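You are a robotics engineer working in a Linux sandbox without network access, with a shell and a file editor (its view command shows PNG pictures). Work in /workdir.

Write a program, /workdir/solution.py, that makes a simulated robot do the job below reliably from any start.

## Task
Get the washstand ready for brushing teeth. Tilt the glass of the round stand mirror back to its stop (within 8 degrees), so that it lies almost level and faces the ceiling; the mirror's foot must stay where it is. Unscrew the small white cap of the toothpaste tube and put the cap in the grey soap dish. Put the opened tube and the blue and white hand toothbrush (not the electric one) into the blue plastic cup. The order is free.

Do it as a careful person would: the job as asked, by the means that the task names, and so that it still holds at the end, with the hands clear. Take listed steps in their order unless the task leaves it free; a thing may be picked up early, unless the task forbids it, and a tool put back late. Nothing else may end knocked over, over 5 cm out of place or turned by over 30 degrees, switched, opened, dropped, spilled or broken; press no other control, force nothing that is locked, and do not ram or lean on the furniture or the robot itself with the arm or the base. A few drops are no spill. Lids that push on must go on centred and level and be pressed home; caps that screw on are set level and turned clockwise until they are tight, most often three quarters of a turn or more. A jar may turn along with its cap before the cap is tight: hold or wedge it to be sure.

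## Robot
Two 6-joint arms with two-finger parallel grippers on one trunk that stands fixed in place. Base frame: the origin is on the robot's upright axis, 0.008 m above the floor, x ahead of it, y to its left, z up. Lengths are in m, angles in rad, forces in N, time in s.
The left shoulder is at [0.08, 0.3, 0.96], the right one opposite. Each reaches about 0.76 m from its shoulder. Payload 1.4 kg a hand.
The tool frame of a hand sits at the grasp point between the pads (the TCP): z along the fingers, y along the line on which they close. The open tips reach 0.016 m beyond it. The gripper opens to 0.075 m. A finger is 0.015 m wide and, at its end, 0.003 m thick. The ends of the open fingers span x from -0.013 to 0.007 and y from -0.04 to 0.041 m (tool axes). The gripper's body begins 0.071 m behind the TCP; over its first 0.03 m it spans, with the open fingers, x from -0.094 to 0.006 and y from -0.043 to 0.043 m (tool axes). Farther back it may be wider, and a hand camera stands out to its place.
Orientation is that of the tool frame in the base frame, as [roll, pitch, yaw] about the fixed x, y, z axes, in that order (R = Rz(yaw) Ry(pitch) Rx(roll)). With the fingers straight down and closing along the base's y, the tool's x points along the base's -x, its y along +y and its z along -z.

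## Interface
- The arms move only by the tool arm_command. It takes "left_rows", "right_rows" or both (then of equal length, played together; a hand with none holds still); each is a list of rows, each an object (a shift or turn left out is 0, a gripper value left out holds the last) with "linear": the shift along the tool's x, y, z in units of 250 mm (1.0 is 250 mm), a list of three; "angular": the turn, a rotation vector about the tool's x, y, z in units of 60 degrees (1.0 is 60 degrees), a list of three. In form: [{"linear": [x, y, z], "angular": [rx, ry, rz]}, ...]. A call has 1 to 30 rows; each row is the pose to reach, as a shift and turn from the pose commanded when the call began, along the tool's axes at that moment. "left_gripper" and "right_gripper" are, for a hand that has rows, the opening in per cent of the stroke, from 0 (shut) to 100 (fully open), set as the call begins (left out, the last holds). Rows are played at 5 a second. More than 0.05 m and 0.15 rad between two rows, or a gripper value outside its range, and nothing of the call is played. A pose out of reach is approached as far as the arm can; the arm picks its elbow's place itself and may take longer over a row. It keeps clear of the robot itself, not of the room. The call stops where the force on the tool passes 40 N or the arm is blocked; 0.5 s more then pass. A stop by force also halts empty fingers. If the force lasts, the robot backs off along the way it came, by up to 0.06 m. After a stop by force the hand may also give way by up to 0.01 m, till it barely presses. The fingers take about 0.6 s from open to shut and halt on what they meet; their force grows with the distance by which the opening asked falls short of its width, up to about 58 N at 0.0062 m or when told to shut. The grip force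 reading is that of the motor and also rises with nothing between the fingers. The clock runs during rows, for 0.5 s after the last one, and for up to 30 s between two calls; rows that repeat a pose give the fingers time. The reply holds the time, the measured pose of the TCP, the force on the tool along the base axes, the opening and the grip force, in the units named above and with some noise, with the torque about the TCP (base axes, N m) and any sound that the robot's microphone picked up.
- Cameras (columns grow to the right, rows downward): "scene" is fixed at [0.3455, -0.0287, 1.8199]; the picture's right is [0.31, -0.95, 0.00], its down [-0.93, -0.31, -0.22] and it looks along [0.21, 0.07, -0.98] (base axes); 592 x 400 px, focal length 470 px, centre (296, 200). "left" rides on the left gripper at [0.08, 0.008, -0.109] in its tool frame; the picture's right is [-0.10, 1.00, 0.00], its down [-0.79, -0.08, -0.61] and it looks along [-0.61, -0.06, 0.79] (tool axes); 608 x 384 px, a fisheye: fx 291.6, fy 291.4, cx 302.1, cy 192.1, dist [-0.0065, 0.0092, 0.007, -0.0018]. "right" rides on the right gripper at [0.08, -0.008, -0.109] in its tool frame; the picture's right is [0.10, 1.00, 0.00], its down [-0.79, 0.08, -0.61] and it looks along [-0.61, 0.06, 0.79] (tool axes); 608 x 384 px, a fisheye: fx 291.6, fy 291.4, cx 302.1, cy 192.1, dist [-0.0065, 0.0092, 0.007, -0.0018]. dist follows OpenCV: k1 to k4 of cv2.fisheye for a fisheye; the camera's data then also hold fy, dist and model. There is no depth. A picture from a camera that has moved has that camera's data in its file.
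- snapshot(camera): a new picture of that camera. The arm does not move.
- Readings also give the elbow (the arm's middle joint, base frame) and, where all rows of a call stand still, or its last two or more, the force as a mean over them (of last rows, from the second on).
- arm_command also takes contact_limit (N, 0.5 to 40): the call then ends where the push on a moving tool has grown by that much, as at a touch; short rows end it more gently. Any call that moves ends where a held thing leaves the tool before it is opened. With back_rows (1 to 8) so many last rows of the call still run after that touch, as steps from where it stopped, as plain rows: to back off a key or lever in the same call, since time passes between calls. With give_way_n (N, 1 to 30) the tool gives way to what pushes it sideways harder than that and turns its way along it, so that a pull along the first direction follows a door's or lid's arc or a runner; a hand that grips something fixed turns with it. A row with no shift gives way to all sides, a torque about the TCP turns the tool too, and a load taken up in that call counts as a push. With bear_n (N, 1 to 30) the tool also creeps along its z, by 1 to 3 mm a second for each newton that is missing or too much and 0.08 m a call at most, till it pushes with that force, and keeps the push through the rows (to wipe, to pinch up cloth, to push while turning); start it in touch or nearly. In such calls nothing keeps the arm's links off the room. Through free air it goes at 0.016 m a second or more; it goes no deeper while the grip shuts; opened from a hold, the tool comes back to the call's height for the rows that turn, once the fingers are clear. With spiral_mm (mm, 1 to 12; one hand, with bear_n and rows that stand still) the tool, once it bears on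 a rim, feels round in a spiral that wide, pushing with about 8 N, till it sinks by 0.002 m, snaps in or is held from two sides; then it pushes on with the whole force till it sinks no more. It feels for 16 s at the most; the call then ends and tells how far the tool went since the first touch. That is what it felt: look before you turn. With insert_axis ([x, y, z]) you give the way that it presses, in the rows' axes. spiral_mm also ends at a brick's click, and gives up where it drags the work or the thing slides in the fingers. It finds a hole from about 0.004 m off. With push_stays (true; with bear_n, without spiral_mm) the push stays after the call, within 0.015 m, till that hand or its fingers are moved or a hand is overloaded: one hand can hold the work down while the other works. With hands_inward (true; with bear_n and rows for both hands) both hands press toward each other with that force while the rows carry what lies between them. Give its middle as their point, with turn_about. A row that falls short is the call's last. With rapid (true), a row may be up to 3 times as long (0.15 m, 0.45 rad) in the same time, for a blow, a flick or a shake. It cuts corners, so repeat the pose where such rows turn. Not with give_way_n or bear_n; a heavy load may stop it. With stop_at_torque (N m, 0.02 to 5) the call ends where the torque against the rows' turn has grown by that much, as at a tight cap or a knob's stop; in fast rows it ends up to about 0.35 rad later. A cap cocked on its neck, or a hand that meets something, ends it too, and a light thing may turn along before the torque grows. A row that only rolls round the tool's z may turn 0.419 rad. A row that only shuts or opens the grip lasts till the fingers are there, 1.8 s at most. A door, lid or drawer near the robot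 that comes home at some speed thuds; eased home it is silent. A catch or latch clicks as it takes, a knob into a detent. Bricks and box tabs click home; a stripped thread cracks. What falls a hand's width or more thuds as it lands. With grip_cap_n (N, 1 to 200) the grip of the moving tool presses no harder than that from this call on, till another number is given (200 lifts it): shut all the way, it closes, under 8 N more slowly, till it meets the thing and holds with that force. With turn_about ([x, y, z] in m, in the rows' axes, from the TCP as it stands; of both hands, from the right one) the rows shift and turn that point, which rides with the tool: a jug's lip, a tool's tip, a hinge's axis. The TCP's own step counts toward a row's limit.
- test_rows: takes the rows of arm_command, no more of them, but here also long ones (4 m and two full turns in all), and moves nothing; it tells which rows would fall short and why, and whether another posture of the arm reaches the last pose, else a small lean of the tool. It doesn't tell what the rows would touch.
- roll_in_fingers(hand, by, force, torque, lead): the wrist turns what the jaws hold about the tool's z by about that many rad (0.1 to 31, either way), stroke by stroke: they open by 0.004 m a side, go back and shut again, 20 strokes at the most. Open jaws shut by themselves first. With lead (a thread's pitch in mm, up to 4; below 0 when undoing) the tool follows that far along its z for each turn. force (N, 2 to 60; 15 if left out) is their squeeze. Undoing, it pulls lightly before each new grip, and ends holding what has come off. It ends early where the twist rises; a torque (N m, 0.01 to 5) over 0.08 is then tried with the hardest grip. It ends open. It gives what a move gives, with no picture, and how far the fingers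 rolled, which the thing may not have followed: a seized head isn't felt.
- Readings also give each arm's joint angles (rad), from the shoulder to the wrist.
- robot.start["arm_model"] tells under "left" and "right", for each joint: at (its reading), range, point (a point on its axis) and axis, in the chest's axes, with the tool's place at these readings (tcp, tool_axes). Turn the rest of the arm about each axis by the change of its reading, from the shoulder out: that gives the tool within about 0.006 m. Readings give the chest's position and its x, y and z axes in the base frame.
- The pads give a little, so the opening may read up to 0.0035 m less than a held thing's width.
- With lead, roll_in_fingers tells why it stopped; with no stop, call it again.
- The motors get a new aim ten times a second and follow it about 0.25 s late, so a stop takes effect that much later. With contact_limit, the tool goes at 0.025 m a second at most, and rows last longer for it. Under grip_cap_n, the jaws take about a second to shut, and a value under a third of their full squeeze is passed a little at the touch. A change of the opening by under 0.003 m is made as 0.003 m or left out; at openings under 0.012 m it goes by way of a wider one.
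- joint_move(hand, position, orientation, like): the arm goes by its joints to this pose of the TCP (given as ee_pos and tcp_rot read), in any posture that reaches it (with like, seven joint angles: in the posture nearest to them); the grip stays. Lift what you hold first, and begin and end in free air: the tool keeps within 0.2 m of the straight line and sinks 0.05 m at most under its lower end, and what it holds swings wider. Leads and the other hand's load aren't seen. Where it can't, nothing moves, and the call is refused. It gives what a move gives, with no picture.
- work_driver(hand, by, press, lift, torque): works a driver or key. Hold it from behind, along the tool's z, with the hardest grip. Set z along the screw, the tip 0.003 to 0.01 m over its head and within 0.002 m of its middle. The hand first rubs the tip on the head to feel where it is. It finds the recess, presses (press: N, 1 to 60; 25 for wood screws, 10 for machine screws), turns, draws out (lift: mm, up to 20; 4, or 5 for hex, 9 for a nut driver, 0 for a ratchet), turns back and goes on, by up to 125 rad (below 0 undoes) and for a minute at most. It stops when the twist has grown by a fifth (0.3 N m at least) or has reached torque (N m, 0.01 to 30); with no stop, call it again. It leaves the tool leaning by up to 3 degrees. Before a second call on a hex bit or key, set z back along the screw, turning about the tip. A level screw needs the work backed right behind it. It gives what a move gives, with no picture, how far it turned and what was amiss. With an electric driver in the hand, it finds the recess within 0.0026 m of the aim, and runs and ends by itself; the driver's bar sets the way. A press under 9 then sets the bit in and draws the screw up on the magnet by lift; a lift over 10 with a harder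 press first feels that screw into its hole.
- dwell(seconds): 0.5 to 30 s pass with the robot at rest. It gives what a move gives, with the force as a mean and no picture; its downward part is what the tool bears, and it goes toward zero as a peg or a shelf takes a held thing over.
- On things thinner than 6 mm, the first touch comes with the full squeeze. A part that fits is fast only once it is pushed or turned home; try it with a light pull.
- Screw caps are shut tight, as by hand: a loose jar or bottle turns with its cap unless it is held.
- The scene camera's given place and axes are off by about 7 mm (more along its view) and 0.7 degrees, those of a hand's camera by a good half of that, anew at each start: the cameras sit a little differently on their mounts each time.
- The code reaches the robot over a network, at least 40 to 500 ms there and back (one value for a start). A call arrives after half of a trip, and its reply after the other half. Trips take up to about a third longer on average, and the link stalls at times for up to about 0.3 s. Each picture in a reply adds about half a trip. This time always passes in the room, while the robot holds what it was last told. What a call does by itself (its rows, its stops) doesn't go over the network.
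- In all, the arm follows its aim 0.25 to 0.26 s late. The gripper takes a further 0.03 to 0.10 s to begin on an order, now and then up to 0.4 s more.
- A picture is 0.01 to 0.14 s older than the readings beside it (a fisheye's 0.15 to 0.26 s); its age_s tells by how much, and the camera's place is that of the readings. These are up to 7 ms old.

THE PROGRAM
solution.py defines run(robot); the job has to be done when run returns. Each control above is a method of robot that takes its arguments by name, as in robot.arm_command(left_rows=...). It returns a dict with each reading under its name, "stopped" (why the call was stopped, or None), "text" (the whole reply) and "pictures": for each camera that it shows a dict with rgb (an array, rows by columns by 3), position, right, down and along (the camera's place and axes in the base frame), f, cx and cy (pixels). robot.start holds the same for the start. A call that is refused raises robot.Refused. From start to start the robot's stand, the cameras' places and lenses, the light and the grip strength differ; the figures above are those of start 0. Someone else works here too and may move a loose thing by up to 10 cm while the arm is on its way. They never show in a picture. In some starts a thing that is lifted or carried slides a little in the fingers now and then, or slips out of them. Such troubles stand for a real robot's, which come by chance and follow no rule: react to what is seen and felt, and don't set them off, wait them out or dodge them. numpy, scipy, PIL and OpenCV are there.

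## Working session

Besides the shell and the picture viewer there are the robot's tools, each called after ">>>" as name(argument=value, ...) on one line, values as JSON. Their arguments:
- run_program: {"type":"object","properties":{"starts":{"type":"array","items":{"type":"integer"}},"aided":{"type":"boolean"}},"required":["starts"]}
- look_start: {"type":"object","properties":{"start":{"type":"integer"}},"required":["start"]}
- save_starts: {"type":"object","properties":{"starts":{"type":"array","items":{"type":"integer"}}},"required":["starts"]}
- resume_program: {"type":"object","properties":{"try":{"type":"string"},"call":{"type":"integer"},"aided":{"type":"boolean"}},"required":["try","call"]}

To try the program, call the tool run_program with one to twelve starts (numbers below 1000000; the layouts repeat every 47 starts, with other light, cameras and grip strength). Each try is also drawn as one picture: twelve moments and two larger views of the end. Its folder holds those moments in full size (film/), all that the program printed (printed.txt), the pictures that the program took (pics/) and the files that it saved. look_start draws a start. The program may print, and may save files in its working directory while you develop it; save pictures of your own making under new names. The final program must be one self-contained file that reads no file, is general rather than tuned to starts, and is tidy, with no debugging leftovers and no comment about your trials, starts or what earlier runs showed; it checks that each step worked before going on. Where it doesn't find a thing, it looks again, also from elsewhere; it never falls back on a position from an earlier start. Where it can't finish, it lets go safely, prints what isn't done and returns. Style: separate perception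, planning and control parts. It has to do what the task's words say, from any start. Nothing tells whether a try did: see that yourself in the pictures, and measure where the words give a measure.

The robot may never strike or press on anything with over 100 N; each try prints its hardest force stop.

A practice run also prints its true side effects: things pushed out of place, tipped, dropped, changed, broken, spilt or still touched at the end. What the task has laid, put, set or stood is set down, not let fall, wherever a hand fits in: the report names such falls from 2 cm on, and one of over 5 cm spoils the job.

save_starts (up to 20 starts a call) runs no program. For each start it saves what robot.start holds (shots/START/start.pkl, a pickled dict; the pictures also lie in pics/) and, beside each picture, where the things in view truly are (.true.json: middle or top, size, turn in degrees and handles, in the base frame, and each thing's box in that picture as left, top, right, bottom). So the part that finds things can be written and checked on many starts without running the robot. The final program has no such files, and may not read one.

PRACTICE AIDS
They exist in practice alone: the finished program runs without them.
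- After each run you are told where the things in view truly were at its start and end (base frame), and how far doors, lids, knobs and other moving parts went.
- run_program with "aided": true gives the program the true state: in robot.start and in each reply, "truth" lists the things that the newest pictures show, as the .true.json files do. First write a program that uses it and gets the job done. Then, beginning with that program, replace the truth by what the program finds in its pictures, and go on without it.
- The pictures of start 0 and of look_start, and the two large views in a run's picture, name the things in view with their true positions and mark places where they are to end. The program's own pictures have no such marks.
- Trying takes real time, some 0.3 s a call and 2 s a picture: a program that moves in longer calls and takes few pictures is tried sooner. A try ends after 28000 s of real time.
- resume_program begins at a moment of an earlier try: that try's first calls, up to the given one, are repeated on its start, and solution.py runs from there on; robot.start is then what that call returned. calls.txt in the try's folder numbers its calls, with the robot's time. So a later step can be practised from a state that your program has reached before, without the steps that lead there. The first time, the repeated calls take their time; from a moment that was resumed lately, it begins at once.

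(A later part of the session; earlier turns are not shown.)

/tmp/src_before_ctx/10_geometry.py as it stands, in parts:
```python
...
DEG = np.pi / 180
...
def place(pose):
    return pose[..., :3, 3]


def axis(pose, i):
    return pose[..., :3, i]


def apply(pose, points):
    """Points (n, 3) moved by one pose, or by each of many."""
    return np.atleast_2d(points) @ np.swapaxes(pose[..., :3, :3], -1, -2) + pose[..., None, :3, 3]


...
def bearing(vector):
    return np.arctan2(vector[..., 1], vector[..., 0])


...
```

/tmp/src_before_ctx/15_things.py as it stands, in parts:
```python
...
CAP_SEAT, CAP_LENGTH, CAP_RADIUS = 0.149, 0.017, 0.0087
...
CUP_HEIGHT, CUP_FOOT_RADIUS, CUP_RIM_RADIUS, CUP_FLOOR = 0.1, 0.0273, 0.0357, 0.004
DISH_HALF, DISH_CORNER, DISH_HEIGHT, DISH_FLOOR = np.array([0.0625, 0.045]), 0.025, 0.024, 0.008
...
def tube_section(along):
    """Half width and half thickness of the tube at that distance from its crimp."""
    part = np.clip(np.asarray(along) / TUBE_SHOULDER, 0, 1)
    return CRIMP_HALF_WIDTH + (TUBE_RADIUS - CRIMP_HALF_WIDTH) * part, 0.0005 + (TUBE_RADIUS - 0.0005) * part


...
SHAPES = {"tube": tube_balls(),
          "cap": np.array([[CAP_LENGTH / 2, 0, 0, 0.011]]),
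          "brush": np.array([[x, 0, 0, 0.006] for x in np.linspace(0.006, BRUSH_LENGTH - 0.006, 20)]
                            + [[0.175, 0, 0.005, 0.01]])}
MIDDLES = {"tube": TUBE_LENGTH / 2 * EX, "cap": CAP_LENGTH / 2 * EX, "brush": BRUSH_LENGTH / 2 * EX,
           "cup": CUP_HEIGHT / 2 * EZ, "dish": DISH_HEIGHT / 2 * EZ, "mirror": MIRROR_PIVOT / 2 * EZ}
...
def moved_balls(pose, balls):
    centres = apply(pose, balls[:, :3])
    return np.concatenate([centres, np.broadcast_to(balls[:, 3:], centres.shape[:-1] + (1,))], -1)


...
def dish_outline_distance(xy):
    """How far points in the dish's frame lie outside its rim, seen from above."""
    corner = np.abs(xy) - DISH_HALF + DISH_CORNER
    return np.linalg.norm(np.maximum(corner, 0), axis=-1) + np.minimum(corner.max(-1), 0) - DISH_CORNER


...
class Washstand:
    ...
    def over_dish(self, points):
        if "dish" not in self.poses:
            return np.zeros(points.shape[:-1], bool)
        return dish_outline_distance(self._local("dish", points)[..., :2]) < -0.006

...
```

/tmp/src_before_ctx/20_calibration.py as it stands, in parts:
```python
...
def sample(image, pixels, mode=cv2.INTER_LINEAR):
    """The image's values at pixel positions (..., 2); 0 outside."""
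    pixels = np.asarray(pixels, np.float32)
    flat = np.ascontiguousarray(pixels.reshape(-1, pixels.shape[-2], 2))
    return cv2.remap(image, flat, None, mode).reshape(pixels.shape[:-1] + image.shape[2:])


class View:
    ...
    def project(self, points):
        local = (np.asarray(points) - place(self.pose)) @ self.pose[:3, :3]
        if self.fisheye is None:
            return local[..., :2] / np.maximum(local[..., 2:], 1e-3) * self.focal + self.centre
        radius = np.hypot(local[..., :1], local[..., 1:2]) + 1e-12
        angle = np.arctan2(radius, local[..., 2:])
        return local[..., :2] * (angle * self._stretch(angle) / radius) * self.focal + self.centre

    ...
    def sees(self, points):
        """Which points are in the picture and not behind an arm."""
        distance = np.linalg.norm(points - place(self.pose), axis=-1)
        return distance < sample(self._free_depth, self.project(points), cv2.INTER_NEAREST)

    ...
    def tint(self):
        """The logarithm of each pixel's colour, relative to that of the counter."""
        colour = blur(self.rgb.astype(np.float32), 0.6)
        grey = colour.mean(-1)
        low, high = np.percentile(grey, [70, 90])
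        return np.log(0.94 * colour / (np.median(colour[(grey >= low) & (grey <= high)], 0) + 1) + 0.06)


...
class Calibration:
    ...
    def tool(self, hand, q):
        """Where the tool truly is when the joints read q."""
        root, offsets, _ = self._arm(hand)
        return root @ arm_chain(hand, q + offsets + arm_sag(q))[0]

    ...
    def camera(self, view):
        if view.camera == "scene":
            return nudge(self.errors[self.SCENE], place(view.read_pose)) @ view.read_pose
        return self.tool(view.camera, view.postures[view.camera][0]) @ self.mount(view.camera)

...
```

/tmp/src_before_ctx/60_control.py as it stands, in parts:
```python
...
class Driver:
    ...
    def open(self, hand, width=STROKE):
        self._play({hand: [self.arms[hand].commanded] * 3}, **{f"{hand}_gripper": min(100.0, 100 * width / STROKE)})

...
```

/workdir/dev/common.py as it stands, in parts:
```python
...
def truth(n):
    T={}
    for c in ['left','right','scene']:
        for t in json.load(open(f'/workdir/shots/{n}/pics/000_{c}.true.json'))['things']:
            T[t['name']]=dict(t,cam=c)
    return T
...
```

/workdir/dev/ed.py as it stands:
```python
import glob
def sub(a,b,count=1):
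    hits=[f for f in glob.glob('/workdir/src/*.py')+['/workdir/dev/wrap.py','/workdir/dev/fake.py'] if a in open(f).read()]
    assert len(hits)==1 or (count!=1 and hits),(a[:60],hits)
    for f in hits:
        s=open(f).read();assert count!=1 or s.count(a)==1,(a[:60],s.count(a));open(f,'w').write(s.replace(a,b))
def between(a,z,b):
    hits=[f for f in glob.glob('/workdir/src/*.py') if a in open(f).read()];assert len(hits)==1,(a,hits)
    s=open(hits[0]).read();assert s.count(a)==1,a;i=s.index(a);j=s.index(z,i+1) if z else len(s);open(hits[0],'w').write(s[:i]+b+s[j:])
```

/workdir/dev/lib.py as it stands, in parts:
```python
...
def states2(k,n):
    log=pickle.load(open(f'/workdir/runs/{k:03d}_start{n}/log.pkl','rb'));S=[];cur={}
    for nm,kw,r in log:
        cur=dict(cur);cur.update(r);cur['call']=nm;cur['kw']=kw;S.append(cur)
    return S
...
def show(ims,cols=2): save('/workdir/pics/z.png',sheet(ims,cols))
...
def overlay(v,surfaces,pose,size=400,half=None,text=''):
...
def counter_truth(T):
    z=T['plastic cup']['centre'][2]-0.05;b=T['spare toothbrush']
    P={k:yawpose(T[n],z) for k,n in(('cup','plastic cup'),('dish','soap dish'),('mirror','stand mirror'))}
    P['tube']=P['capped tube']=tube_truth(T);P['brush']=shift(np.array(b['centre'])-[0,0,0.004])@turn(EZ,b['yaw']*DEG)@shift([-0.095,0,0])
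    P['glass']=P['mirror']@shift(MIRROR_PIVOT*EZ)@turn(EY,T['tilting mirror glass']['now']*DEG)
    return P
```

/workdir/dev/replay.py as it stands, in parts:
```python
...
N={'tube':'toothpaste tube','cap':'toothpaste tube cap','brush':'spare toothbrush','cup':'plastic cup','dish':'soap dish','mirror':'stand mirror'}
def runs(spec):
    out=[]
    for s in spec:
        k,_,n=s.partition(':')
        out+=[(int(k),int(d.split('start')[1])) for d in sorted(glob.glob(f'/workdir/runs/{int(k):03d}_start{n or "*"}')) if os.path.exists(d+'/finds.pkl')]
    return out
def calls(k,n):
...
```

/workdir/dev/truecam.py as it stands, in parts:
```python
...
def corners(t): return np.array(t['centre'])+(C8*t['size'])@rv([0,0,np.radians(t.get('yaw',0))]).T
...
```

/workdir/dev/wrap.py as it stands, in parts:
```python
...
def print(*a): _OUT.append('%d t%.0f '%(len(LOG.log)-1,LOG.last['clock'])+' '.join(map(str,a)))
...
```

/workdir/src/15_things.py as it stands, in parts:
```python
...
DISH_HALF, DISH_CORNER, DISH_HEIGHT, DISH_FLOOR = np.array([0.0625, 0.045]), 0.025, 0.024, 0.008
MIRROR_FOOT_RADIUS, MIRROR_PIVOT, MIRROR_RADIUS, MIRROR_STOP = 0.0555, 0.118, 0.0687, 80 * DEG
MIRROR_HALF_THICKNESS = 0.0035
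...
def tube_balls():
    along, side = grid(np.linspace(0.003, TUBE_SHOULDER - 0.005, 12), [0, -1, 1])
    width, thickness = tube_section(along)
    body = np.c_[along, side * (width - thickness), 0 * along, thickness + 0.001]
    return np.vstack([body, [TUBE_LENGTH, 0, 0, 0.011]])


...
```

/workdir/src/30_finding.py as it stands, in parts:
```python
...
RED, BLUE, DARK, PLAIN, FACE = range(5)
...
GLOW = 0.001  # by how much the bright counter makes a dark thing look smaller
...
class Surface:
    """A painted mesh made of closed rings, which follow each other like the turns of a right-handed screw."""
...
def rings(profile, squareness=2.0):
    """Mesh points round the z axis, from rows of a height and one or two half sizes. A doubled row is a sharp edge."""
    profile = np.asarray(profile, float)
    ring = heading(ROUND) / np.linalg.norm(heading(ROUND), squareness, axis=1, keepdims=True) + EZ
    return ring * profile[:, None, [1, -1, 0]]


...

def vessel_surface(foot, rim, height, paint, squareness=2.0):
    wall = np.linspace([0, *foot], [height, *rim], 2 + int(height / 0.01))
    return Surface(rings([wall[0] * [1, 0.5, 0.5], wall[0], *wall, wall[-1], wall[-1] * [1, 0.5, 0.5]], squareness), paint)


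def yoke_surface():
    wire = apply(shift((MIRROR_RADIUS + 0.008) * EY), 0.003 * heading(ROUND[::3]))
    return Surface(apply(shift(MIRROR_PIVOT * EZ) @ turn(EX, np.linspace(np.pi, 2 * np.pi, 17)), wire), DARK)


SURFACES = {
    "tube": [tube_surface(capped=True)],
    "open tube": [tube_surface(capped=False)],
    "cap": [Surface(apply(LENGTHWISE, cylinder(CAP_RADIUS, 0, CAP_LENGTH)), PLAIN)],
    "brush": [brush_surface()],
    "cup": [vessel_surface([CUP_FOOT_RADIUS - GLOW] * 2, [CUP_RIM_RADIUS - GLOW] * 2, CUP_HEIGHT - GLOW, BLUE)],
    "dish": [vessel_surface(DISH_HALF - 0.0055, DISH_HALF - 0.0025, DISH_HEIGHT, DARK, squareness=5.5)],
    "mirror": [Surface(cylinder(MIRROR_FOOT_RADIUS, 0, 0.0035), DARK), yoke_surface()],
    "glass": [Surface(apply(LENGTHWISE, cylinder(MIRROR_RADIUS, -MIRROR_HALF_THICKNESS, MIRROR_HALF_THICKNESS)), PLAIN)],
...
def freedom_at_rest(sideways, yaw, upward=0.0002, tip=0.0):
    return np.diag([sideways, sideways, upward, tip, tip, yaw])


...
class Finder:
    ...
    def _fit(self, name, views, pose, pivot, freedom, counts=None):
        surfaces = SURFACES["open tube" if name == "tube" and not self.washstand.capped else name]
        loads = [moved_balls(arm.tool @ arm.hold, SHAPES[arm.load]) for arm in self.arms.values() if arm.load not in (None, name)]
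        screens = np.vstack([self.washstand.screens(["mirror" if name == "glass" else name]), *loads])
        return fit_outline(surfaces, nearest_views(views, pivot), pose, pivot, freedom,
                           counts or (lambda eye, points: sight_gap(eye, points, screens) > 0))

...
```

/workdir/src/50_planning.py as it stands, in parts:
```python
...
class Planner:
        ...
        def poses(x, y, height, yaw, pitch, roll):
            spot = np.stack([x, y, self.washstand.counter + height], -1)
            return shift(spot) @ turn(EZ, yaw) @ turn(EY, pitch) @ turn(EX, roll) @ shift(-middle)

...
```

View /workdir/pics/z.png

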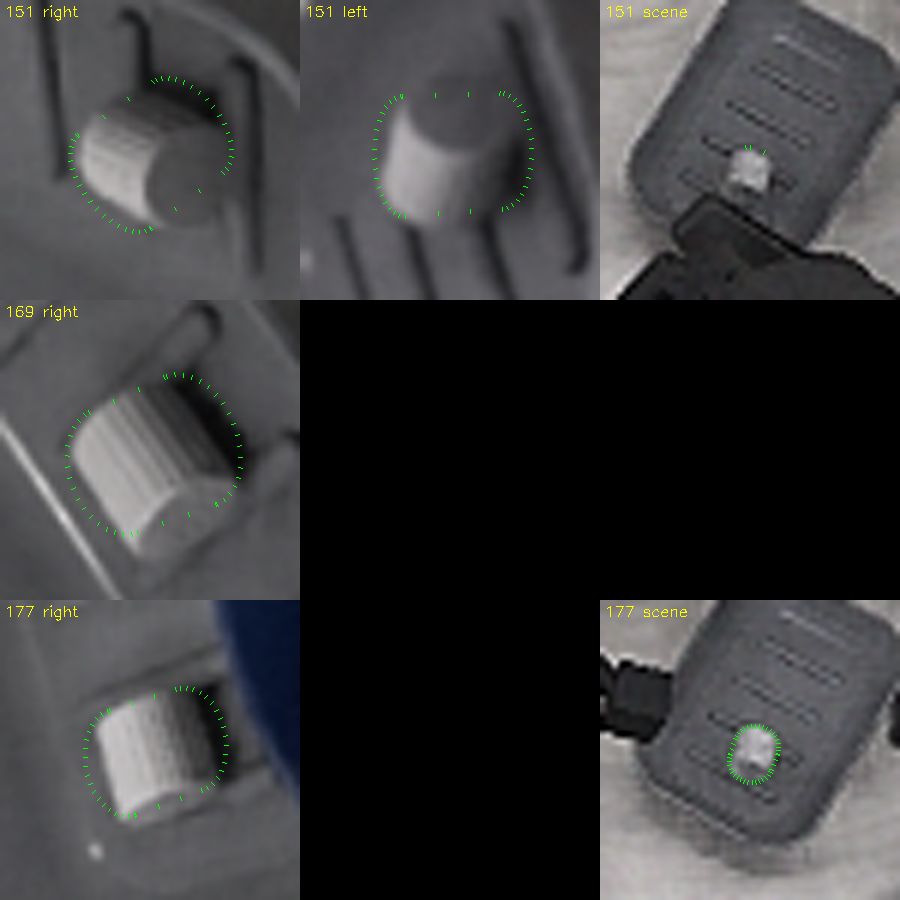

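```bash
cd /workdir/dev && cat > /tmp/v.py <<'EOF'
import sys;sys.path.insert(0,'/workdir/dev')
from replay import *
ims=[]
for c in calls(12,27):
    if c.name=='cup' and c.i in(310,325):
        P=c.poses['tube'];cup=place(c.poses['cup']);a=c.F.arms['right'];B=a.tool@a.hold
        print(c.i,'tube foot',((place(P)-cup)*1000).round(),axis(P,0).round(2),axis(P,1).round(2),'brush',((place(B)-cup)*1000).round(),axis(B,0).round(2))
        print({k:(t['centre'],t['yaw'],t['tilt']) for k,t in c.T.items() if k in('toothpaste tube','plastic cup','spare toothbrush')})
        for v in c.views: ims.append(overlay(v,SURFACES['open tube'],P,size=400,text=f'{c.i} {v.camera}'))
show(ims,3)
S=states2(12,27)
for i in range(310,327): print(i,S[i]['call'],np.round(S[i]['right_ee_pos'],4),S[i]['right_contact_force'])
EOF
python3 /tmp/v.py
```

```text
310 tube foot [21.  7.  6.] [-0.42  0.01  0.91] [0.17 0.98 0.07] brush [ -5. -19. 113.] [ 0.04 -0.13  0.99]
{'spare toothbrush': ([0.637, -0.186, 0.982], -79.0, 86), 'plastic cup': ([0.644, -0.159, 0.824], -174.0, 0), 'toothpaste tube': ([0.63, -0.155, 0.851], -102.0, 24)}
325 tube foot [21.  8.  6.] [-0.42  0.01  0.91] [0.17 0.98 0.07] brush [ -5. -11.   9.] [ 0.01 -0.11  0.99]
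{'spare toothbrush': ([0.635, -0.175, 0.877], -91.0, 87), 'plastic cup': ([0.632, -0.156, 0.824], 178.0, 0), 'toothpaste tube': ([0.616, -0.148, 0.853], -115.0, 19)}
310 snapshot [ 0.6295 -0.1961  1.0181] [-7.2, -0.1, -0.6]
311 arm_command [ 0.6309 -0.195   1.0167] [5.1, -0.4, -0.6]
312 arm_command [ 0.6288 -0.182   0.9159] [-0.2, 0.0, 2.8]
313 arm_command [ 0.6272 -0.1848  0.9144] [1.6, 0.7, -1.3]
314 arm_command [ 0.6255 -0.1871  0.9182] [4.3, 1.4, -2.5]
315 arm_command [ 0.6259 -0.1876  0.923 ] [0.7, 0.8, -3.1]
316 arm_command [ 0.6259 -0.1881  0.9232] [-0.9, 0.7, -5.3]
317 arm_command [ 0.6269 -0.1887  0.9242] [0.0, 0.3, -3.0]
318 arm_command [ 0.627  -0.1835  0.9089] [-1.9, -1.1, 2.4]
319 arm_command [ 0.6272 -0.183   0.9109] [0.4, 0.4, -2.5]
320 arm_command [ 0.6273 -0.1859  0.9122] [-1.0, -0.4, -3.4]
321 arm_command [ 0.6277 -0.1862  0.9169] [1.4, 1.4, -2.7]
322 arm_command [ 0.6262 -0.1869  0.9147] [4.3, 0.8, -2.5]
323 snapshot [ 0.6262 -0.1869  0.9147] [4.3, 0.8, -2.5]
324 snapshot [ 0.6262 -0.1869  0.9147] [4.3, 0.8, -2.5]
325 snapshot [ 0.6262 -0.1869  0.9147] [4.3, 0.8, -2.5]
326 arm_command [ 0.6263 -0.1871  0.9145] [2.8, 0.2, -2.4]
```

View /workdir/pics/z.png

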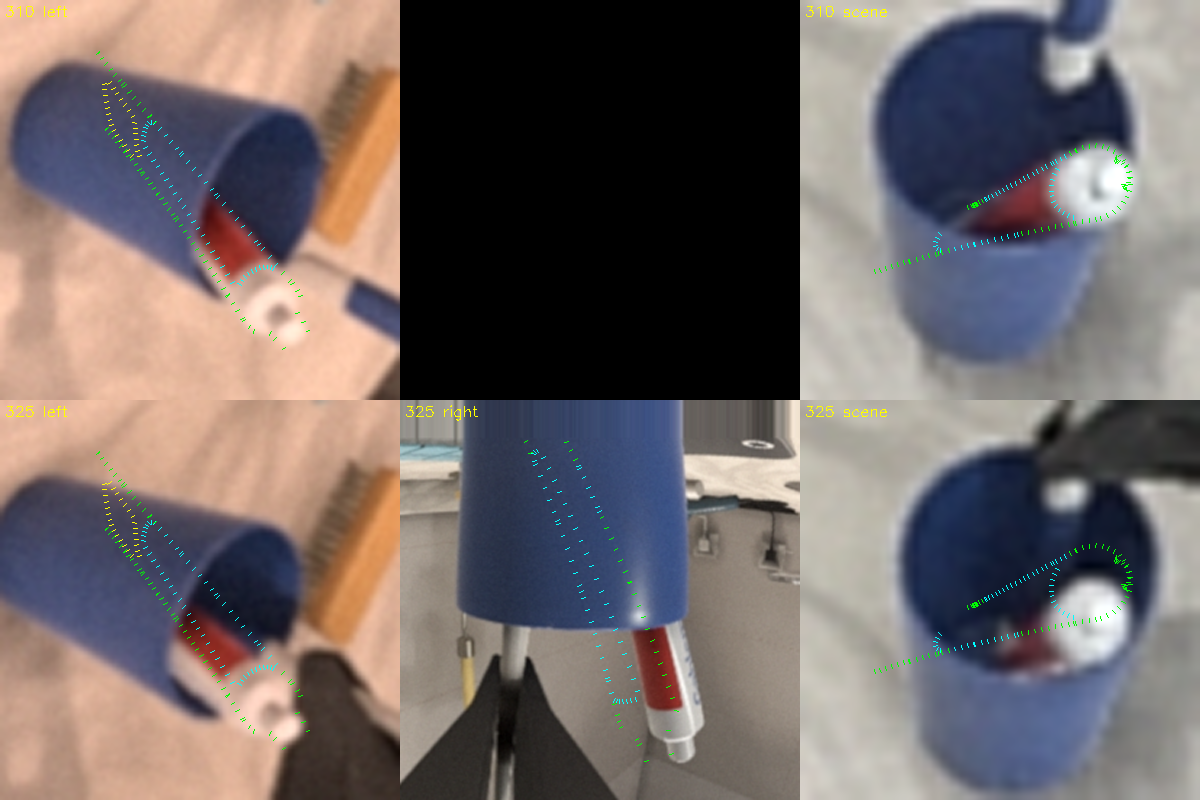

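```bash
cd /workdir/dev && cat > /tmp/v.py <<'EOF'
import sys;sys.path.insert(0,'/workdir/dev')
from replay import *
for k,n in runs(sys.argv[1:]):
    seen=set()
    for m,name,idx,poses,fallen,capped,T,th in pickle.load(open(f'/workdir/runs/{k:03d}_start{n}/finds.pkl','rb')):
        if m=='in_cup' and name not in seen and name in poses:
            seen.add(name);P=poses[name];cup=np.array(T['plastic cup']['centre']);t=T[N[name]]
            print(k,n,name,'foot',((place(P)-cup)*1000).round()[:2],'axis',axis(P,0).round(2)[:2],'blade',round(bearing(axis(P,1))/DEG)%180,'| true mid',((np.array(t['centre'])-cup)*1000).round()[:2],'tilt',t['tilt'],'yaw',t['yaw']%180,'cup moved',((cup-truth(n%47)['plastic cup']['centre'])*1000).round()[:2] if n<47 else '')
EOF
python3 /tmp/v.py 9 12
```

```text
9 10 tube foot [ 0. -3.] axis [0.19 0.07] blade 110 | true mid [13.  6.] tilt 24 yaw 111.0 cup moved [-1. -1.]
9 10 brush foot [-12. -12.] axis [-0.01 -0.11] blade 53 | true mid [ 13. -17.] tilt 65 yaw 162.0 cup moved [-1. -1.]
9 11 tube foot [ 1. -0.] axis [0.19 0.07] blade 110 | true mid [14.  5.] tilt 24 yaw 114.0 cup moved [-1.  0.]
9 11 brush foot [-13.   2.] axis [-0.1  -0.11] blade 47 | true mid [ 10. -16.] tilt 62 yaw 138.0 cup moved [0. 0.]
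9 12 tube foot [1. 0.] axis [0.19 0.07] blade 110 | true mid [14.  4.] tilt 24 yaw 105.0 cup moved [0. 0.]
9 12 brush foot [-9.  4.] axis [-0.13 -0.06] blade 117 | true mid [-31.  -6.] tilt 101 yaw 25.0 cup moved [0. 0.]
9 13 tube foot [ 0. -0.] axis [0.2  0.06] blade 107 | true mid [14.  5.] tilt 24 yaw 110.0 cup moved [-1.  0.]
9 13 brush foot [-8.  4.] axis [-0.15 -0.  ] blade 114 | true mid [-3. 22.] tilt 71 yaw 63.0 cup moved [-1.  0.]
9 14 tube foot [-2.  1.] axis [-0.2   0.01] blade 89 | true mid [-15.   3.] tilt 24 yaw 81.0 cup moved [ 1. -1.]
9 14 brush foot [ 8. -4.] axis [ 0.12 -0.09] blade 139 | true mid [ 21. -17.] tilt 92 yaw 134.0 cup moved [-1.  0.]
9 6 tube foot [-0.  3.] axis [-0.2   0.02] blade 83 | true mid [-14.   4.] tilt 24 yaw 73.0 cup moved [1. 0.]
9 6 brush foot [ -1. -15.] axis [ 0.02 -0.1 ] blade 134 | true mid [ -2. -29.] tilt 94 yaw 84.0 cup moved [-3.  4.]
9 7 tube foot [ 2. -1.] axis [-0.17  0.12] blade 52 | true mid [-11.  10.] tilt 24 yaw 47.0 cup moved [ 1. -1.]
9 7 brush foot [  5. -12.] axis [ 0.03 -0.08] blade 119 | true mid [-20. -23.] tilt 106 yaw 14.0 cup moved [0. 0.]
9 8 tube foot [-1.  1.] axis [-0.2   0.02] blade 83 | true mid [-14.   4.] tilt 24 yaw 73.0 cup moved [1. 0.]
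9 8 brush foot [ -4. -17.] axis [ 0.06 -0.09] blade 123 | true mid [ 9. 16.] tilt 69 yaw 74.0 cup moved [0. 3.]
9 9 tube foot [-0.  4.] axis [0.21 0.04] blade 100 | true mid [14.  4.] tilt 24 yaw 107.0 cup moved [0. 0.]
9 9 brush foot [-14.   3.] axis [-0.03  0.15] blade 130 | true mid [-1. 21.] tilt 66 yaw 58.0 cup moved [0. 0.]
12 20 tube foot [-2.  1.] axis [0.19 0.07] blade 110 | true mid [13.  6.] tilt 24 yaw 115.0 cup moved [-1.  0.]
12 20 brush foot [-9. -8.] axis [-0.03 -0.09] blade 139 | true mid [ 20. -15.] tilt 107 yaw 167.0 cup moved [-1.  0.]
12 21 tube foot [-2.  0.] axis [0.19 0.07] blade 110 | true mid [14.  5.] tilt 24 yaw 106.0 cup moved [-1.  0.]
12 21 brush foot [-12.  -9.] axis [-0.09 -0.04] blade 42 | true mid [-29.  -8.] tilt 97 yaw 3.0 cup moved [1. 1.]
12 22 tube foot [ 1. -3.] axis [-0.15  0.13] blade 52 | true mid [-11.   9.] tilt 24 yaw 53.0 cup moved [0. 0.]
12 22 brush foot [  9. -14.] axis [-0.01  0.  ] blade 44 | true mid [-18. -16.] tilt 104 yaw 15.0 cup moved [-1.  0.]
12 23 tube foot [-0. -0.] axis [0.19 0.07] blade 110 | true mid [14.  5.] tilt 24 yaw 109.0 cup moved [-1. -1.]
12 23 brush foot [-12.  -9.] axis [-0.01 -0.12] blade 148 | true mid [ 18. -18.] tilt 106 yaw 162.0 cup moved [0. 0.]
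12 24 tube foot [-2.  1.] axis [-0.2 -0. ] blade 91 | true mid [-15.   1.] tilt 24 yaw 83.0 cup moved [1. 0.]
12 24 brush foot [ 9. -8.] axis [ 0.08 -0.04] blade 51 | true mid [ 20. -11.] tilt 88 yaw 140.0 cup moved [0. 0.]
12 25 tube foot [-0.  4.] axis [-0.2   0.06] blade 73 | true mid [-14.   2.] tilt 24 yaw 80.0 cup moved [0. 0.]
12 25 brush foot [14.  3.] axis [-0.11 -0.2 ] blade 60 | true mid [ -5. -26.] tilt 106 yaw 48.0 cup moved [0. 0.]
12 26 tube foot [-1.  0.] axis [-0.17  0.06] blade 78 | true mid [-14.   3.] tilt 24 yaw 80.0 cup moved [ 1. -1.]
12 26 brush foot [11. -4.] axis [ 0.08 -0.08] blade 49 | true mid [-14. -22.] tilt 112 yaw 36.0 cup moved [0. 0.]
12 27 tube foot [0. 2.] axis [-0.2   0.06] blade 73 | true mid [-14.   4.] tilt 24 yaw 78.0 cup moved [ 1. -1.]
12 27 brush foot [  6. -11.] axis [ 0.01 -0.11] blade 57 | true mid [  2. -25.] tilt 86 yaw 85.0 cup moved [-11.   2.]
```

```bash
cd /workdir/dev && cat > /tmp/e3.py <<'EOF'
import sys;sys.path.insert(0,'/workdir/dev')
from ed import *
sub('''[0, -1, 1])
    width, thickness = tube_section(along)
    body = np.c_[along, side * (width - thickness), 0 * along, thickness + 0.001]
    return np.vstack([body, ''','''[0, -0.5, 0.5, -1, 1])
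    width, thickness = tube_section(along)
    body = np.c_[along, side * (width - thickness), 0 * along, thickness + 0.001]
    return np.vstack([body[(along < 0.075) | (np.abs(side) != 0.5)], ''')
sub('''        loads = [moved_balls(arm.tool @ arm.hold, SHAPES[arm.load]) for arm in self.arms.values() if arm.load not in (None, name)]
''','''        loads = [moved_balls(arm.tool @ arm.hold, SHAPES[arm.load] + [0, 0, 0, 0.004])
                 for arm in self.arms.values() if arm.load not in (None, name)]
''')
EOF
python3 /tmp/e3.py; cat > /tmp/v.py <<'EOF'
import sys;sys.path.insert(0,'/workdir/dev')
from replay import *
import multiprocessing as mp
cv2.setNumThreads(0)
VAR=[(f,r,s,h) for f in (0.0055,0.009,0.012,0.015) for r,s,h in ((0.0025,5.5,0.024),(0.0015,5.5,0.024),(0.0015,4.5,0.024),(0.0025,5.5,0.022))]
def one(kn):
    R=[]
    for c in calls(*kn):
        if c.name=='dish':
            P=counter_truth(truth(c.n))['dish'];r=[]
            for f,ri,s,h in VAR:
                SURFACES['dish']=[vessel_surface(DISH_HALF-f,DISH_HALF-ri,h,DARK,s)]
                fit=c.F._fit('dish',c.views,P,apply(P,MIDDLES['dish'])[0],freedom_at_rest(0.008,0.07));r.append((fit.quality,1000*np.linalg.norm((place(fit.pose)-place(P))[:2])))
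            R.append(r)
    return R
with mp.Pool(2,maxtasksperchild=1) as p: R=np.array(sum(p.map(one,runs(['9','12']),1),[]))
for i,v in enumerate(VAR): print(v,np.percentile(R[:,i,0],[0,10,50]).round(2),np.percentile(R[:,i,1],[50,90,100]).round(1))
EOF
OMP_NUM_THREADS=1 python3 /tmp/v.py
```

```text
(0.0055, 0.0025, 5.5, 0.024) [0.46 0.52 0.57] [1.9 5.6 8.9]
(0.0055, 0.0015, 5.5, 0.024) [0.46 0.52 0.58] [1.8 4.4 7.7]
(0.0055, 0.0015, 4.5, 0.024) [0.44 0.52 0.57] [1.7 4.5 8. ]
(0.0055, 0.0025, 5.5, 0.022) [0.44 0.51 0.56] [1.7 4.8 8. ]
(0.009, 0.0025, 5.5, 0.024) [0.46 0.49 0.55] [1.5 3.7 8. ]
(0.009, 0.0015, 5.5, 0.024) [0.46 0.5  0.55] [1.6 3.8 7.3]
(0.009, 0.0015, 4.5, 0.024) [0.46 0.5  0.55] [1.7 3.6 8.2]
(0.009, 0.0025, 5.5, 0.022) [0.45 0.49 0.55] [1.6 3.7 7.4]
(0.012, 0.0025, 5.5, 0.024) [0.45 0.5  0.58] [ 1.5  3.9 20. ]
(0.012, 0.0015, 5.5, 0.024) [0.45 0.49 0.56] [ 1.8  3.8 19. ]
(0.012, 0.0015, 4.5, 0.024) [0.44 0.51 0.57] [ 1.8  3.8 18.2]
(0.012, 0.0025, 5.5, 0.022) [0.45 0.51 0.58] [1.7 3.4 9.2]
(0.015, 0.0025, 5.5, 0.024) [0.45 0.52 0.59] [ 1.4  2.9 19.1]
(0.015, 0.0015, 5.5, 0.024) [0.45 0.49 0.57] [ 2.   3.4 20. ]
(0.015, 0.0015, 4.5, 0.024) [0.44 0.51 0.58] [1.7 3.1 8.1]
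(0.015, 0.0025, 5.5, 0.022) [0.46 0.52 0.59] [1.6 3.3 7.1]
```

```bash
cd /workdir/dev && cat > /tmp/e3.py <<'EOF'
import sys;sys.path.insert(0,'/workdir/dev')
from ed import *
between('def vessel_surface','def yoke_surface','''def vessel_surface(corners, paint, squareness=2.0):
    """A vessel whose wall runs through the corners, which are rows as rings takes them."""
    wall = [row for low, high in zip(corners, corners[1:]) for row in np.linspace(low, high, 2 + int((high[0] - low[0]) / 0.01))]
    return Surface(rings([wall[0] * [1, 0.5, 0.5], wall[0], *wall, wall[-1], wall[-1] * [1, 0.5, 0.5]], squareness), paint)


''')
between('''    "cup": [vessel_surface(''','''    "mirror": [Surface(''','''    "cup": [vessel_surface([(0, CUP_FOOT_RADIUS - GLOW), (CUP_HEIGHT - GLOW, CUP_RIM_RADIUS - GLOW)], BLUE)],
    "dish": [vessel_surface([(height, *DISH_HALF - inset) for height, inset in DISH_WALL], DARK, squareness=5)],
''')
sub('''MIRROR_FOOT_RADIUS, MIRROR_PIVOT, MIRROR_RADIUS, MIRROR_STOP =''','''DISH_WALL = [(0, 0.015), (0.008, 0.005), (DISH_HEIGHT, 0.002)]  # heights, and how far inside the rim the wall is there
MIRROR_FOOT_RADIUS, MIRROR_PIVOT, MIRROR_RADIUS, MIRROR_STOP =''')
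EOF
python3 /tmp/e3.py; sed -i 's/^VAR=.*/VAR=[(f,zm,m,h) for f in (0.015,0.02) for zm,m in ((0.006,0.005),(0.006,0.008),(0.01,0.004),(0.01,0.007)) for h in (0.024,0.022)]/; s/for f,ri,s,h in VAR/for f,zm,m,h in VAR/; s/vessel_surface(DISH_HALF-f,DISH_HALF-ri,h,DARK,s)/vessel_surface([(0,*DISH_HALF-f),(zm,*DISH_HALF-m),(h,*DISH_HALF-0.0015)],DARK,5)/' /tmp/v.py;  OMP_NUM_THREADS=1 python3 /tmp/v.py
```

```text
Traceback (most recent call last):
  File "/tmp/v.py", line 2, in <module>
    from replay import *
  File "/workdir/dev/replay.py", line 1, in <module>
    from lib import *
  File "/workdir/dev/lib.py", line 3, in <module>
    for _f in sorted(_g.glob('/workdir/src/[0-8]*.py')): exec(compile(open(_f).read(),_f,'exec'))
                                                         ~~~~^^^^^^^^^^^^^^^^^^^^^^^^^^^^^^^^^^^^
  File "/workdir/src/30_finding.py", line 107, in <module>
    "cup": [vessel_surface([(0, CUP_FOOT_RADIUS - GLOW), (CUP_HEIGHT - GLOW, CUP_RIM_RADIUS - GLOW)], BLUE)],
            ~~~~~~~~~~~~~~^^^^^^^^^^^^^^^^^^^^^^^^^^^^^^^^^^^^^^^^^^^^^^^^^^^^^^^^^^^^^^^^^^^^^^^^^^^^^^^^^
  File "/workdir/src/30_finding.py", line 94, in vessel_surface
    return Surface(rings([wall[0] * [1, 0.5, 0.5], wall[0], *wall, wall[-1], wall[-1] * [1, 0.5, 0.5]], squareness), paint)
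                          ~~~~~~~~^~~~~~~~~~~~~~~
ValueError: operands could not be broadcast together with shapes (2,) (3,) 
```

```bash
cd /workdir/dev && cat > /tmp/e3.py <<'EOF'
import sys;sys.path.insert(0,'/workdir/dev')
from ed import *
between('def vessel_surface','def yoke_surface','''def vessel_surface(corners, paint, squareness=2.0):
    """A vessel whose wall runs through the corners, which are rows as rings takes them."""
    parts = [np.linspace(low, high, 2 + int((high[0] - low[0]) / 0.01)) for low, high in zip(corners, corners[1:])]
    wall, inward = np.vstack(parts)[:, [0, 1, -1]], [1, 0.5, 0.5]
    return Surface(rings([wall[0] * inward, wall[0], *wall, wall[-1], wall[-1] * inward], squareness), paint)


''')
EOF
python3 /tmp/e3.py; OMP_NUM_THREADS=1 python3 /tmp/v.py
```

```text
(0.015, 0.006, 0.005, 0.024) [0.44 0.49 0.55] [2.4 4.5 9.1]
(0.015, 0.006, 0.005, 0.022) [0.45 0.48 0.54] [ 2.1  5.2 12.1]
(0.015, 0.006, 0.008, 0.024) [0.44 0.49 0.56] [ 1.9  4.2 16.1]
(0.015, 0.006, 0.008, 0.022) [0.44 0.5  0.57] [2.  3.6 7.4]
(0.015, 0.01, 0.004, 0.024) [0.45 0.48 0.55] [ 1.9  5.4 10.7]
(0.015, 0.01, 0.004, 0.022) [0.45 0.48 0.55] [ 2.1  6.2 10.9]
(0.015, 0.01, 0.007, 0.024) [0.43 0.5  0.57] [ 1.8  3.  22. ]
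(0.015, 0.01, 0.007, 0.022) [0.45 0.5  0.58] [2.1 3.6 7.3]
(0.02, 0.006, 0.005, 0.024) [0.44 0.49 0.55] [2.4 4.5 9.1]
(0.02, 0.006, 0.005, 0.022) [0.45 0.48 0.54] [ 2.1  5.2 12.1]
(0.02, 0.006, 0.008, 0.024) [0.41 0.49 0.56] [ 1.9  6.5 18.2]
(0.02, 0.006, 0.008, 0.022) [0.44 0.5  0.57] [ 2.1  3.6 10.1]
(0.02, 0.01, 0.004, 0.024) [0.45 0.48 0.55] [ 2.3  6.5 10.7]
(0.02, 0.01, 0.004, 0.022) [0.46 0.48 0.55] [ 2.3  6.2 10.7]
(0.02, 0.01, 0.007, 0.024) [0.45 0.49 0.56] [1.8 3.2 7.5]
(0.02, 0.01, 0.007, 0.022) [0.43 0.49 0.56] [2.  3.5 7.4]
```

```bash
cd /workdir/dev && cat > /tmp/e3.py <<'EOF'
import sys;sys.path.insert(0,'/workdir/dev')
from ed import *
between('def vessel_surface','def yoke_surface','''def vessel_surface(foot, rim, height, paint, squareness=2.0):
    wall, inward = np.linspace([0, *foot], [height, *rim], 2 + int(height / 0.01)), [1, 0.5, 0.5]
    return Surface(rings([wall[0] * inward, wall[0], *wall, wall[-1], wall[-1] * inward], squareness), paint)


''')
between('''    "cup": [vessel_surface(''','''    "mirror": [Surface(''','''    "cup": [vessel_surface([CUP_FOOT_RADIUS - GLOW] * 2, [CUP_RIM_RADIUS - GLOW] * 2, CUP_HEIGHT - GLOW, BLUE)],
    "dish": [vessel_surface(DISH_HALF - 0.015, DISH_HALF - 0.0025, DISH_HEIGHT - 0.002, DARK, squareness=5.5)],
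''')
between('DISH_WALL = ','MIRROR_FOOT_RADIUS, MIRROR_PIVOT','')
EOF
python3 /tmp/e3.py; cat > /tmp/v.py <<'EOF'
import sys;sys.path.insert(0,'/workdir/dev')
from replay import *
import multiprocessing as mp
cv2.setNumThreads(0)
def blob(W,v):
    xy=np.stack(np.meshgrid(*(np.arange(-h,h,0.001) for h in DISH_HALF),indexing='ij'),-1)
    pts=apply(W.poses['dish'],np.dstack([xy,0*xy[...,0]+DISH_FLOOR+CAP_RADIUS+0.003]))
    inside=(dish_outline_distance(xy)<-0.008)&v.sees(pts)
    if inside.mean()<0.1: return 0,pts[0,0]
    g=sample(v.tint.min(-1),v.project(pts));disc=lambda d:cv2.getStructuringElement(cv2.MORPH_ELLIPSE,(d,d))
    r=(cv2.erode(g,disc(7))-cv2.morphologyEx(cv2.morphologyEx(g,cv2.MORPH_CLOSE,disc(5)),cv2.MORPH_OPEN,disc(27)))
    r2=cv2.erode(g,disc(7))-np.median(g[inside])
    from scipy.ndimage import percentile_filter
    ring=disc(37).astype(int)-np.pad(disc(33),2)
    r=(cv2.erode(g,disc(7))-np.maximum(percentile_filter(g,60,footprint=ring>0,mode='nearest'),np.median(g[inside])))*inside
    i=np.unravel_index(r.argmax(),r.shape);return r[i],pts[i]
def one(kn):
    R=[]
    for c in calls(*kn):
        if 'dish' in c.poses and len(c.views)==3 and c.m in('loose_cap','mirror_tilt') or (c.name=='dish' and 'dish' in c.poses and c.F.arms['right'].load=='cap'):
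            cap=np.array(c.T[N['cap']]['centre']);has=c.m=='loose_cap' and bool(c.W.over_dish(cap))
            R.append((has,kn,c.i,' '.join('%s %.2f(%.0f)'%(v.camera[0],r,1000*np.linalg.norm((p-cap)[:2])*has) for v in c.views for r,p in [blob(c.W,v)])))
    return R
with mp.Pool(2,maxtasksperchild=1) as p: R=sum(p.map(one,runs(['9','12']),1),[])
for r in sorted(R): print(*r)
EOF
OMP_NUM_THREADS=1 python3 /tmp/v.py
```

```text
False (9, 6) 45 l 0.00(0) r 0.10(0) s 0.07(0)
False (9, 6) 141 r 0.10(0) l 0.38(0) s 0.00(0)
False (9, 7) 45 l 0.00(0) r 0.12(0) s 0.06(0)
False (9, 7) 137 r 0.16(0) l 0.69(0) s 0.00(0)
False (9, 8) 43 l 0.00(0) r 0.11(0) s 0.05(0)
False (9, 8) 132 r 0.14(0) l 0.66(0) s 0.05(0)
False (9, 9) 45 l 0.00(0) r 0.17(0) s 0.07(0)
False (9, 9) 143 r 0.06(0) l 0.63(0) s 0.04(0)
False (9, 10) 45 l 0.00(0) r 0.10(0) s 0.07(0)
False (9, 11) 40 l 0.00(0) r 0.04(0) s 0.11(0)
False (9, 11) 135 r 0.08(0) l 0.14(0) s 0.00(0)
False (9, 12) 45 l 0.04(0) r 0.07(0) s 0.06(0)
False (9, 12) 131 r 0.13(0) l 0.54(0) s 0.10(0)
False (9, 13) 45 l 0.00(0) r 0.06(0) s 0.11(0)
False (9, 13) 131 r 0.20(0) l 0.29(0) s 0.00(0)
False (9, 14) 45 l 0.00(0) r 0.07(0) s 0.07(0)
False (9, 14) 138 r 0.07(0) l 0.59(0) s 0.00(0)
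False (12, 20) 45 l 0.00(0) r 0.05(0) s 0.07(0)
False (12, 20) 138 r 0.12(0) l 0.27(0) s 0.00(0)
False (12, 21) 45 l 0.00(0) r 0.10(0) s 0.07(0)
False (12, 21) 129 r 0.20(0) l 0.10(0) s 0.00(0)
False (12, 22) 45 l 0.11(0) r 0.21(0) s 0.07(0)
False (12, 22) 143 r 0.10(0) l 0.69(0) s 0.02(0)
False (12, 23) 43 l 0.08(0) r 0.09(0) s 0.07(0)
False (12, 23) 134 r 0.10(0) l 0.13(0) s 0.00(0)
False (12, 24) 45 l 0.00(0) r 0.13(0) s 0.09(0)
False (12, 24) 140 r 0.12(0) l 0.12(0) s 0.00(0)
False (12, 25) 45 l 0.06(0) r 0.14(0) s 0.08(0)
False (12, 25) 157 r 0.17(0) l 0.15(0) s 0.00(0)
False (12, 26) 45 l 0.00(0) r 0.08(0) s 0.08(0)
False (12, 26) 140 r 0.06(0) l 0.62(0) s 0.00(0)
False (12, 26) 149 r 0.08(0) l 0.00(0) s 0.00(0)
False (12, 26) 156 r 0.09(0) l 0.00(0) s 0.00(0)
False (12, 26) 159 r 0.09(0) l 0.00(0) s 0.00(0)
False (12, 27) 41 l 0.04(0) r 0.10(0) s 0.06(0)
False (12, 27) 140 r 0.19(0) l 0.13(0) s 0.00(0)
True (9, 6) 153 r 0.14(16) l 0.05(13) s 0.24(4)
True (9, 6) 157 r 0.10(79) l 0.06(13) s 0.27(5)
True (9, 7) 147 r 0.70(6) l 0.70(36) s 0.66(5)
True (9, 8) 147 r 0.62(2) l 0.58(14) s 0.64(4)
True (9, 9) 157 r 0.58(8) l 0.59(56) s 0.57(0)
True (9, 11) 151 r 0.78(4) l 0.81(2) s 0.73(4)
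True (9, 12) 141 r 0.60(6) l 0.49(36) s 0.61(6)
True (9, 13) 144 r 0.67(4) l 0.72(11) s 0.64(3)
True (9, 14) 147 r 0.60(7) l 0.63(4) s 0.58(3)
True (12, 20) 147 r 0.78(5) l 0.74(15) s 0.74(5)
True (12, 20) 195 l 0.73(1) r 0.74(3) s 0.71(5)
True (12, 20) 277 l 0.71(7) r 0.73(4) s 0.71(5)
True (12, 21) 144 r 0.79(3) l 0.71(3) s 0.70(5)
True (12, 21) 193 l 0.79(2) r 0.72(6) s 0.67(5)
True (12, 21) 264 l 0.74(5) r 0.73(7) s 0.69(5)
True (12, 22) 153 r 0.14(14) l 0.73(34) s 0.12(8)
True (12, 22) 201 l 0.12(6) r 0.26(73) s 0.13(10)
True (12, 22) 266 l 0.11(88) r 0.24(72) s 0.07(84)
True (12, 23) 144 r 0.55(8) l 0.41(12) s 0.53(3)
True (12, 23) 192 l 0.60(6) r 0.40(9) s 0.07(29)
True (12, 23) 259 l 0.59(6) r 0.41(8) s 0.52(3)
True (12, 24) 151 r 0.55(5) l 0.62(6) s 0.15(67)
True (12, 24) 169 r 0.57(6) l 0.00(59) s 0.10(41)
True (12, 24) 177 r 0.65(5) l 0.06(59) s 0.58(1)
True (12, 24) 185 r 0.90(4) l 0.61(3) s 0.53(2)
True (12, 24) 245 l 0.64(4) r 0.49(7) s 0.56(1)
True (12, 24) 317 l 0.67(5) r 0.51(12) s 0.58(2)
True (12, 25) 167 r 0.72(14) l 0.63(3) s 0.59(6)
True (12, 25) 211 l 0.67(5) r 0.74(16) s 0.62(8)
True (12, 25) 275 l 0.67(7) r 0.73(17) s 0.63(7)
True (12, 27) 150 r 0.13(13) l 0.17(15) s 0.31(5)
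True (12, 27) 194 l 0.13(72) r 0.23(11) s 0.06(61)
True (12, 27) 331 l 0.18(9) r 0.20(12) s 0.28(6)
```

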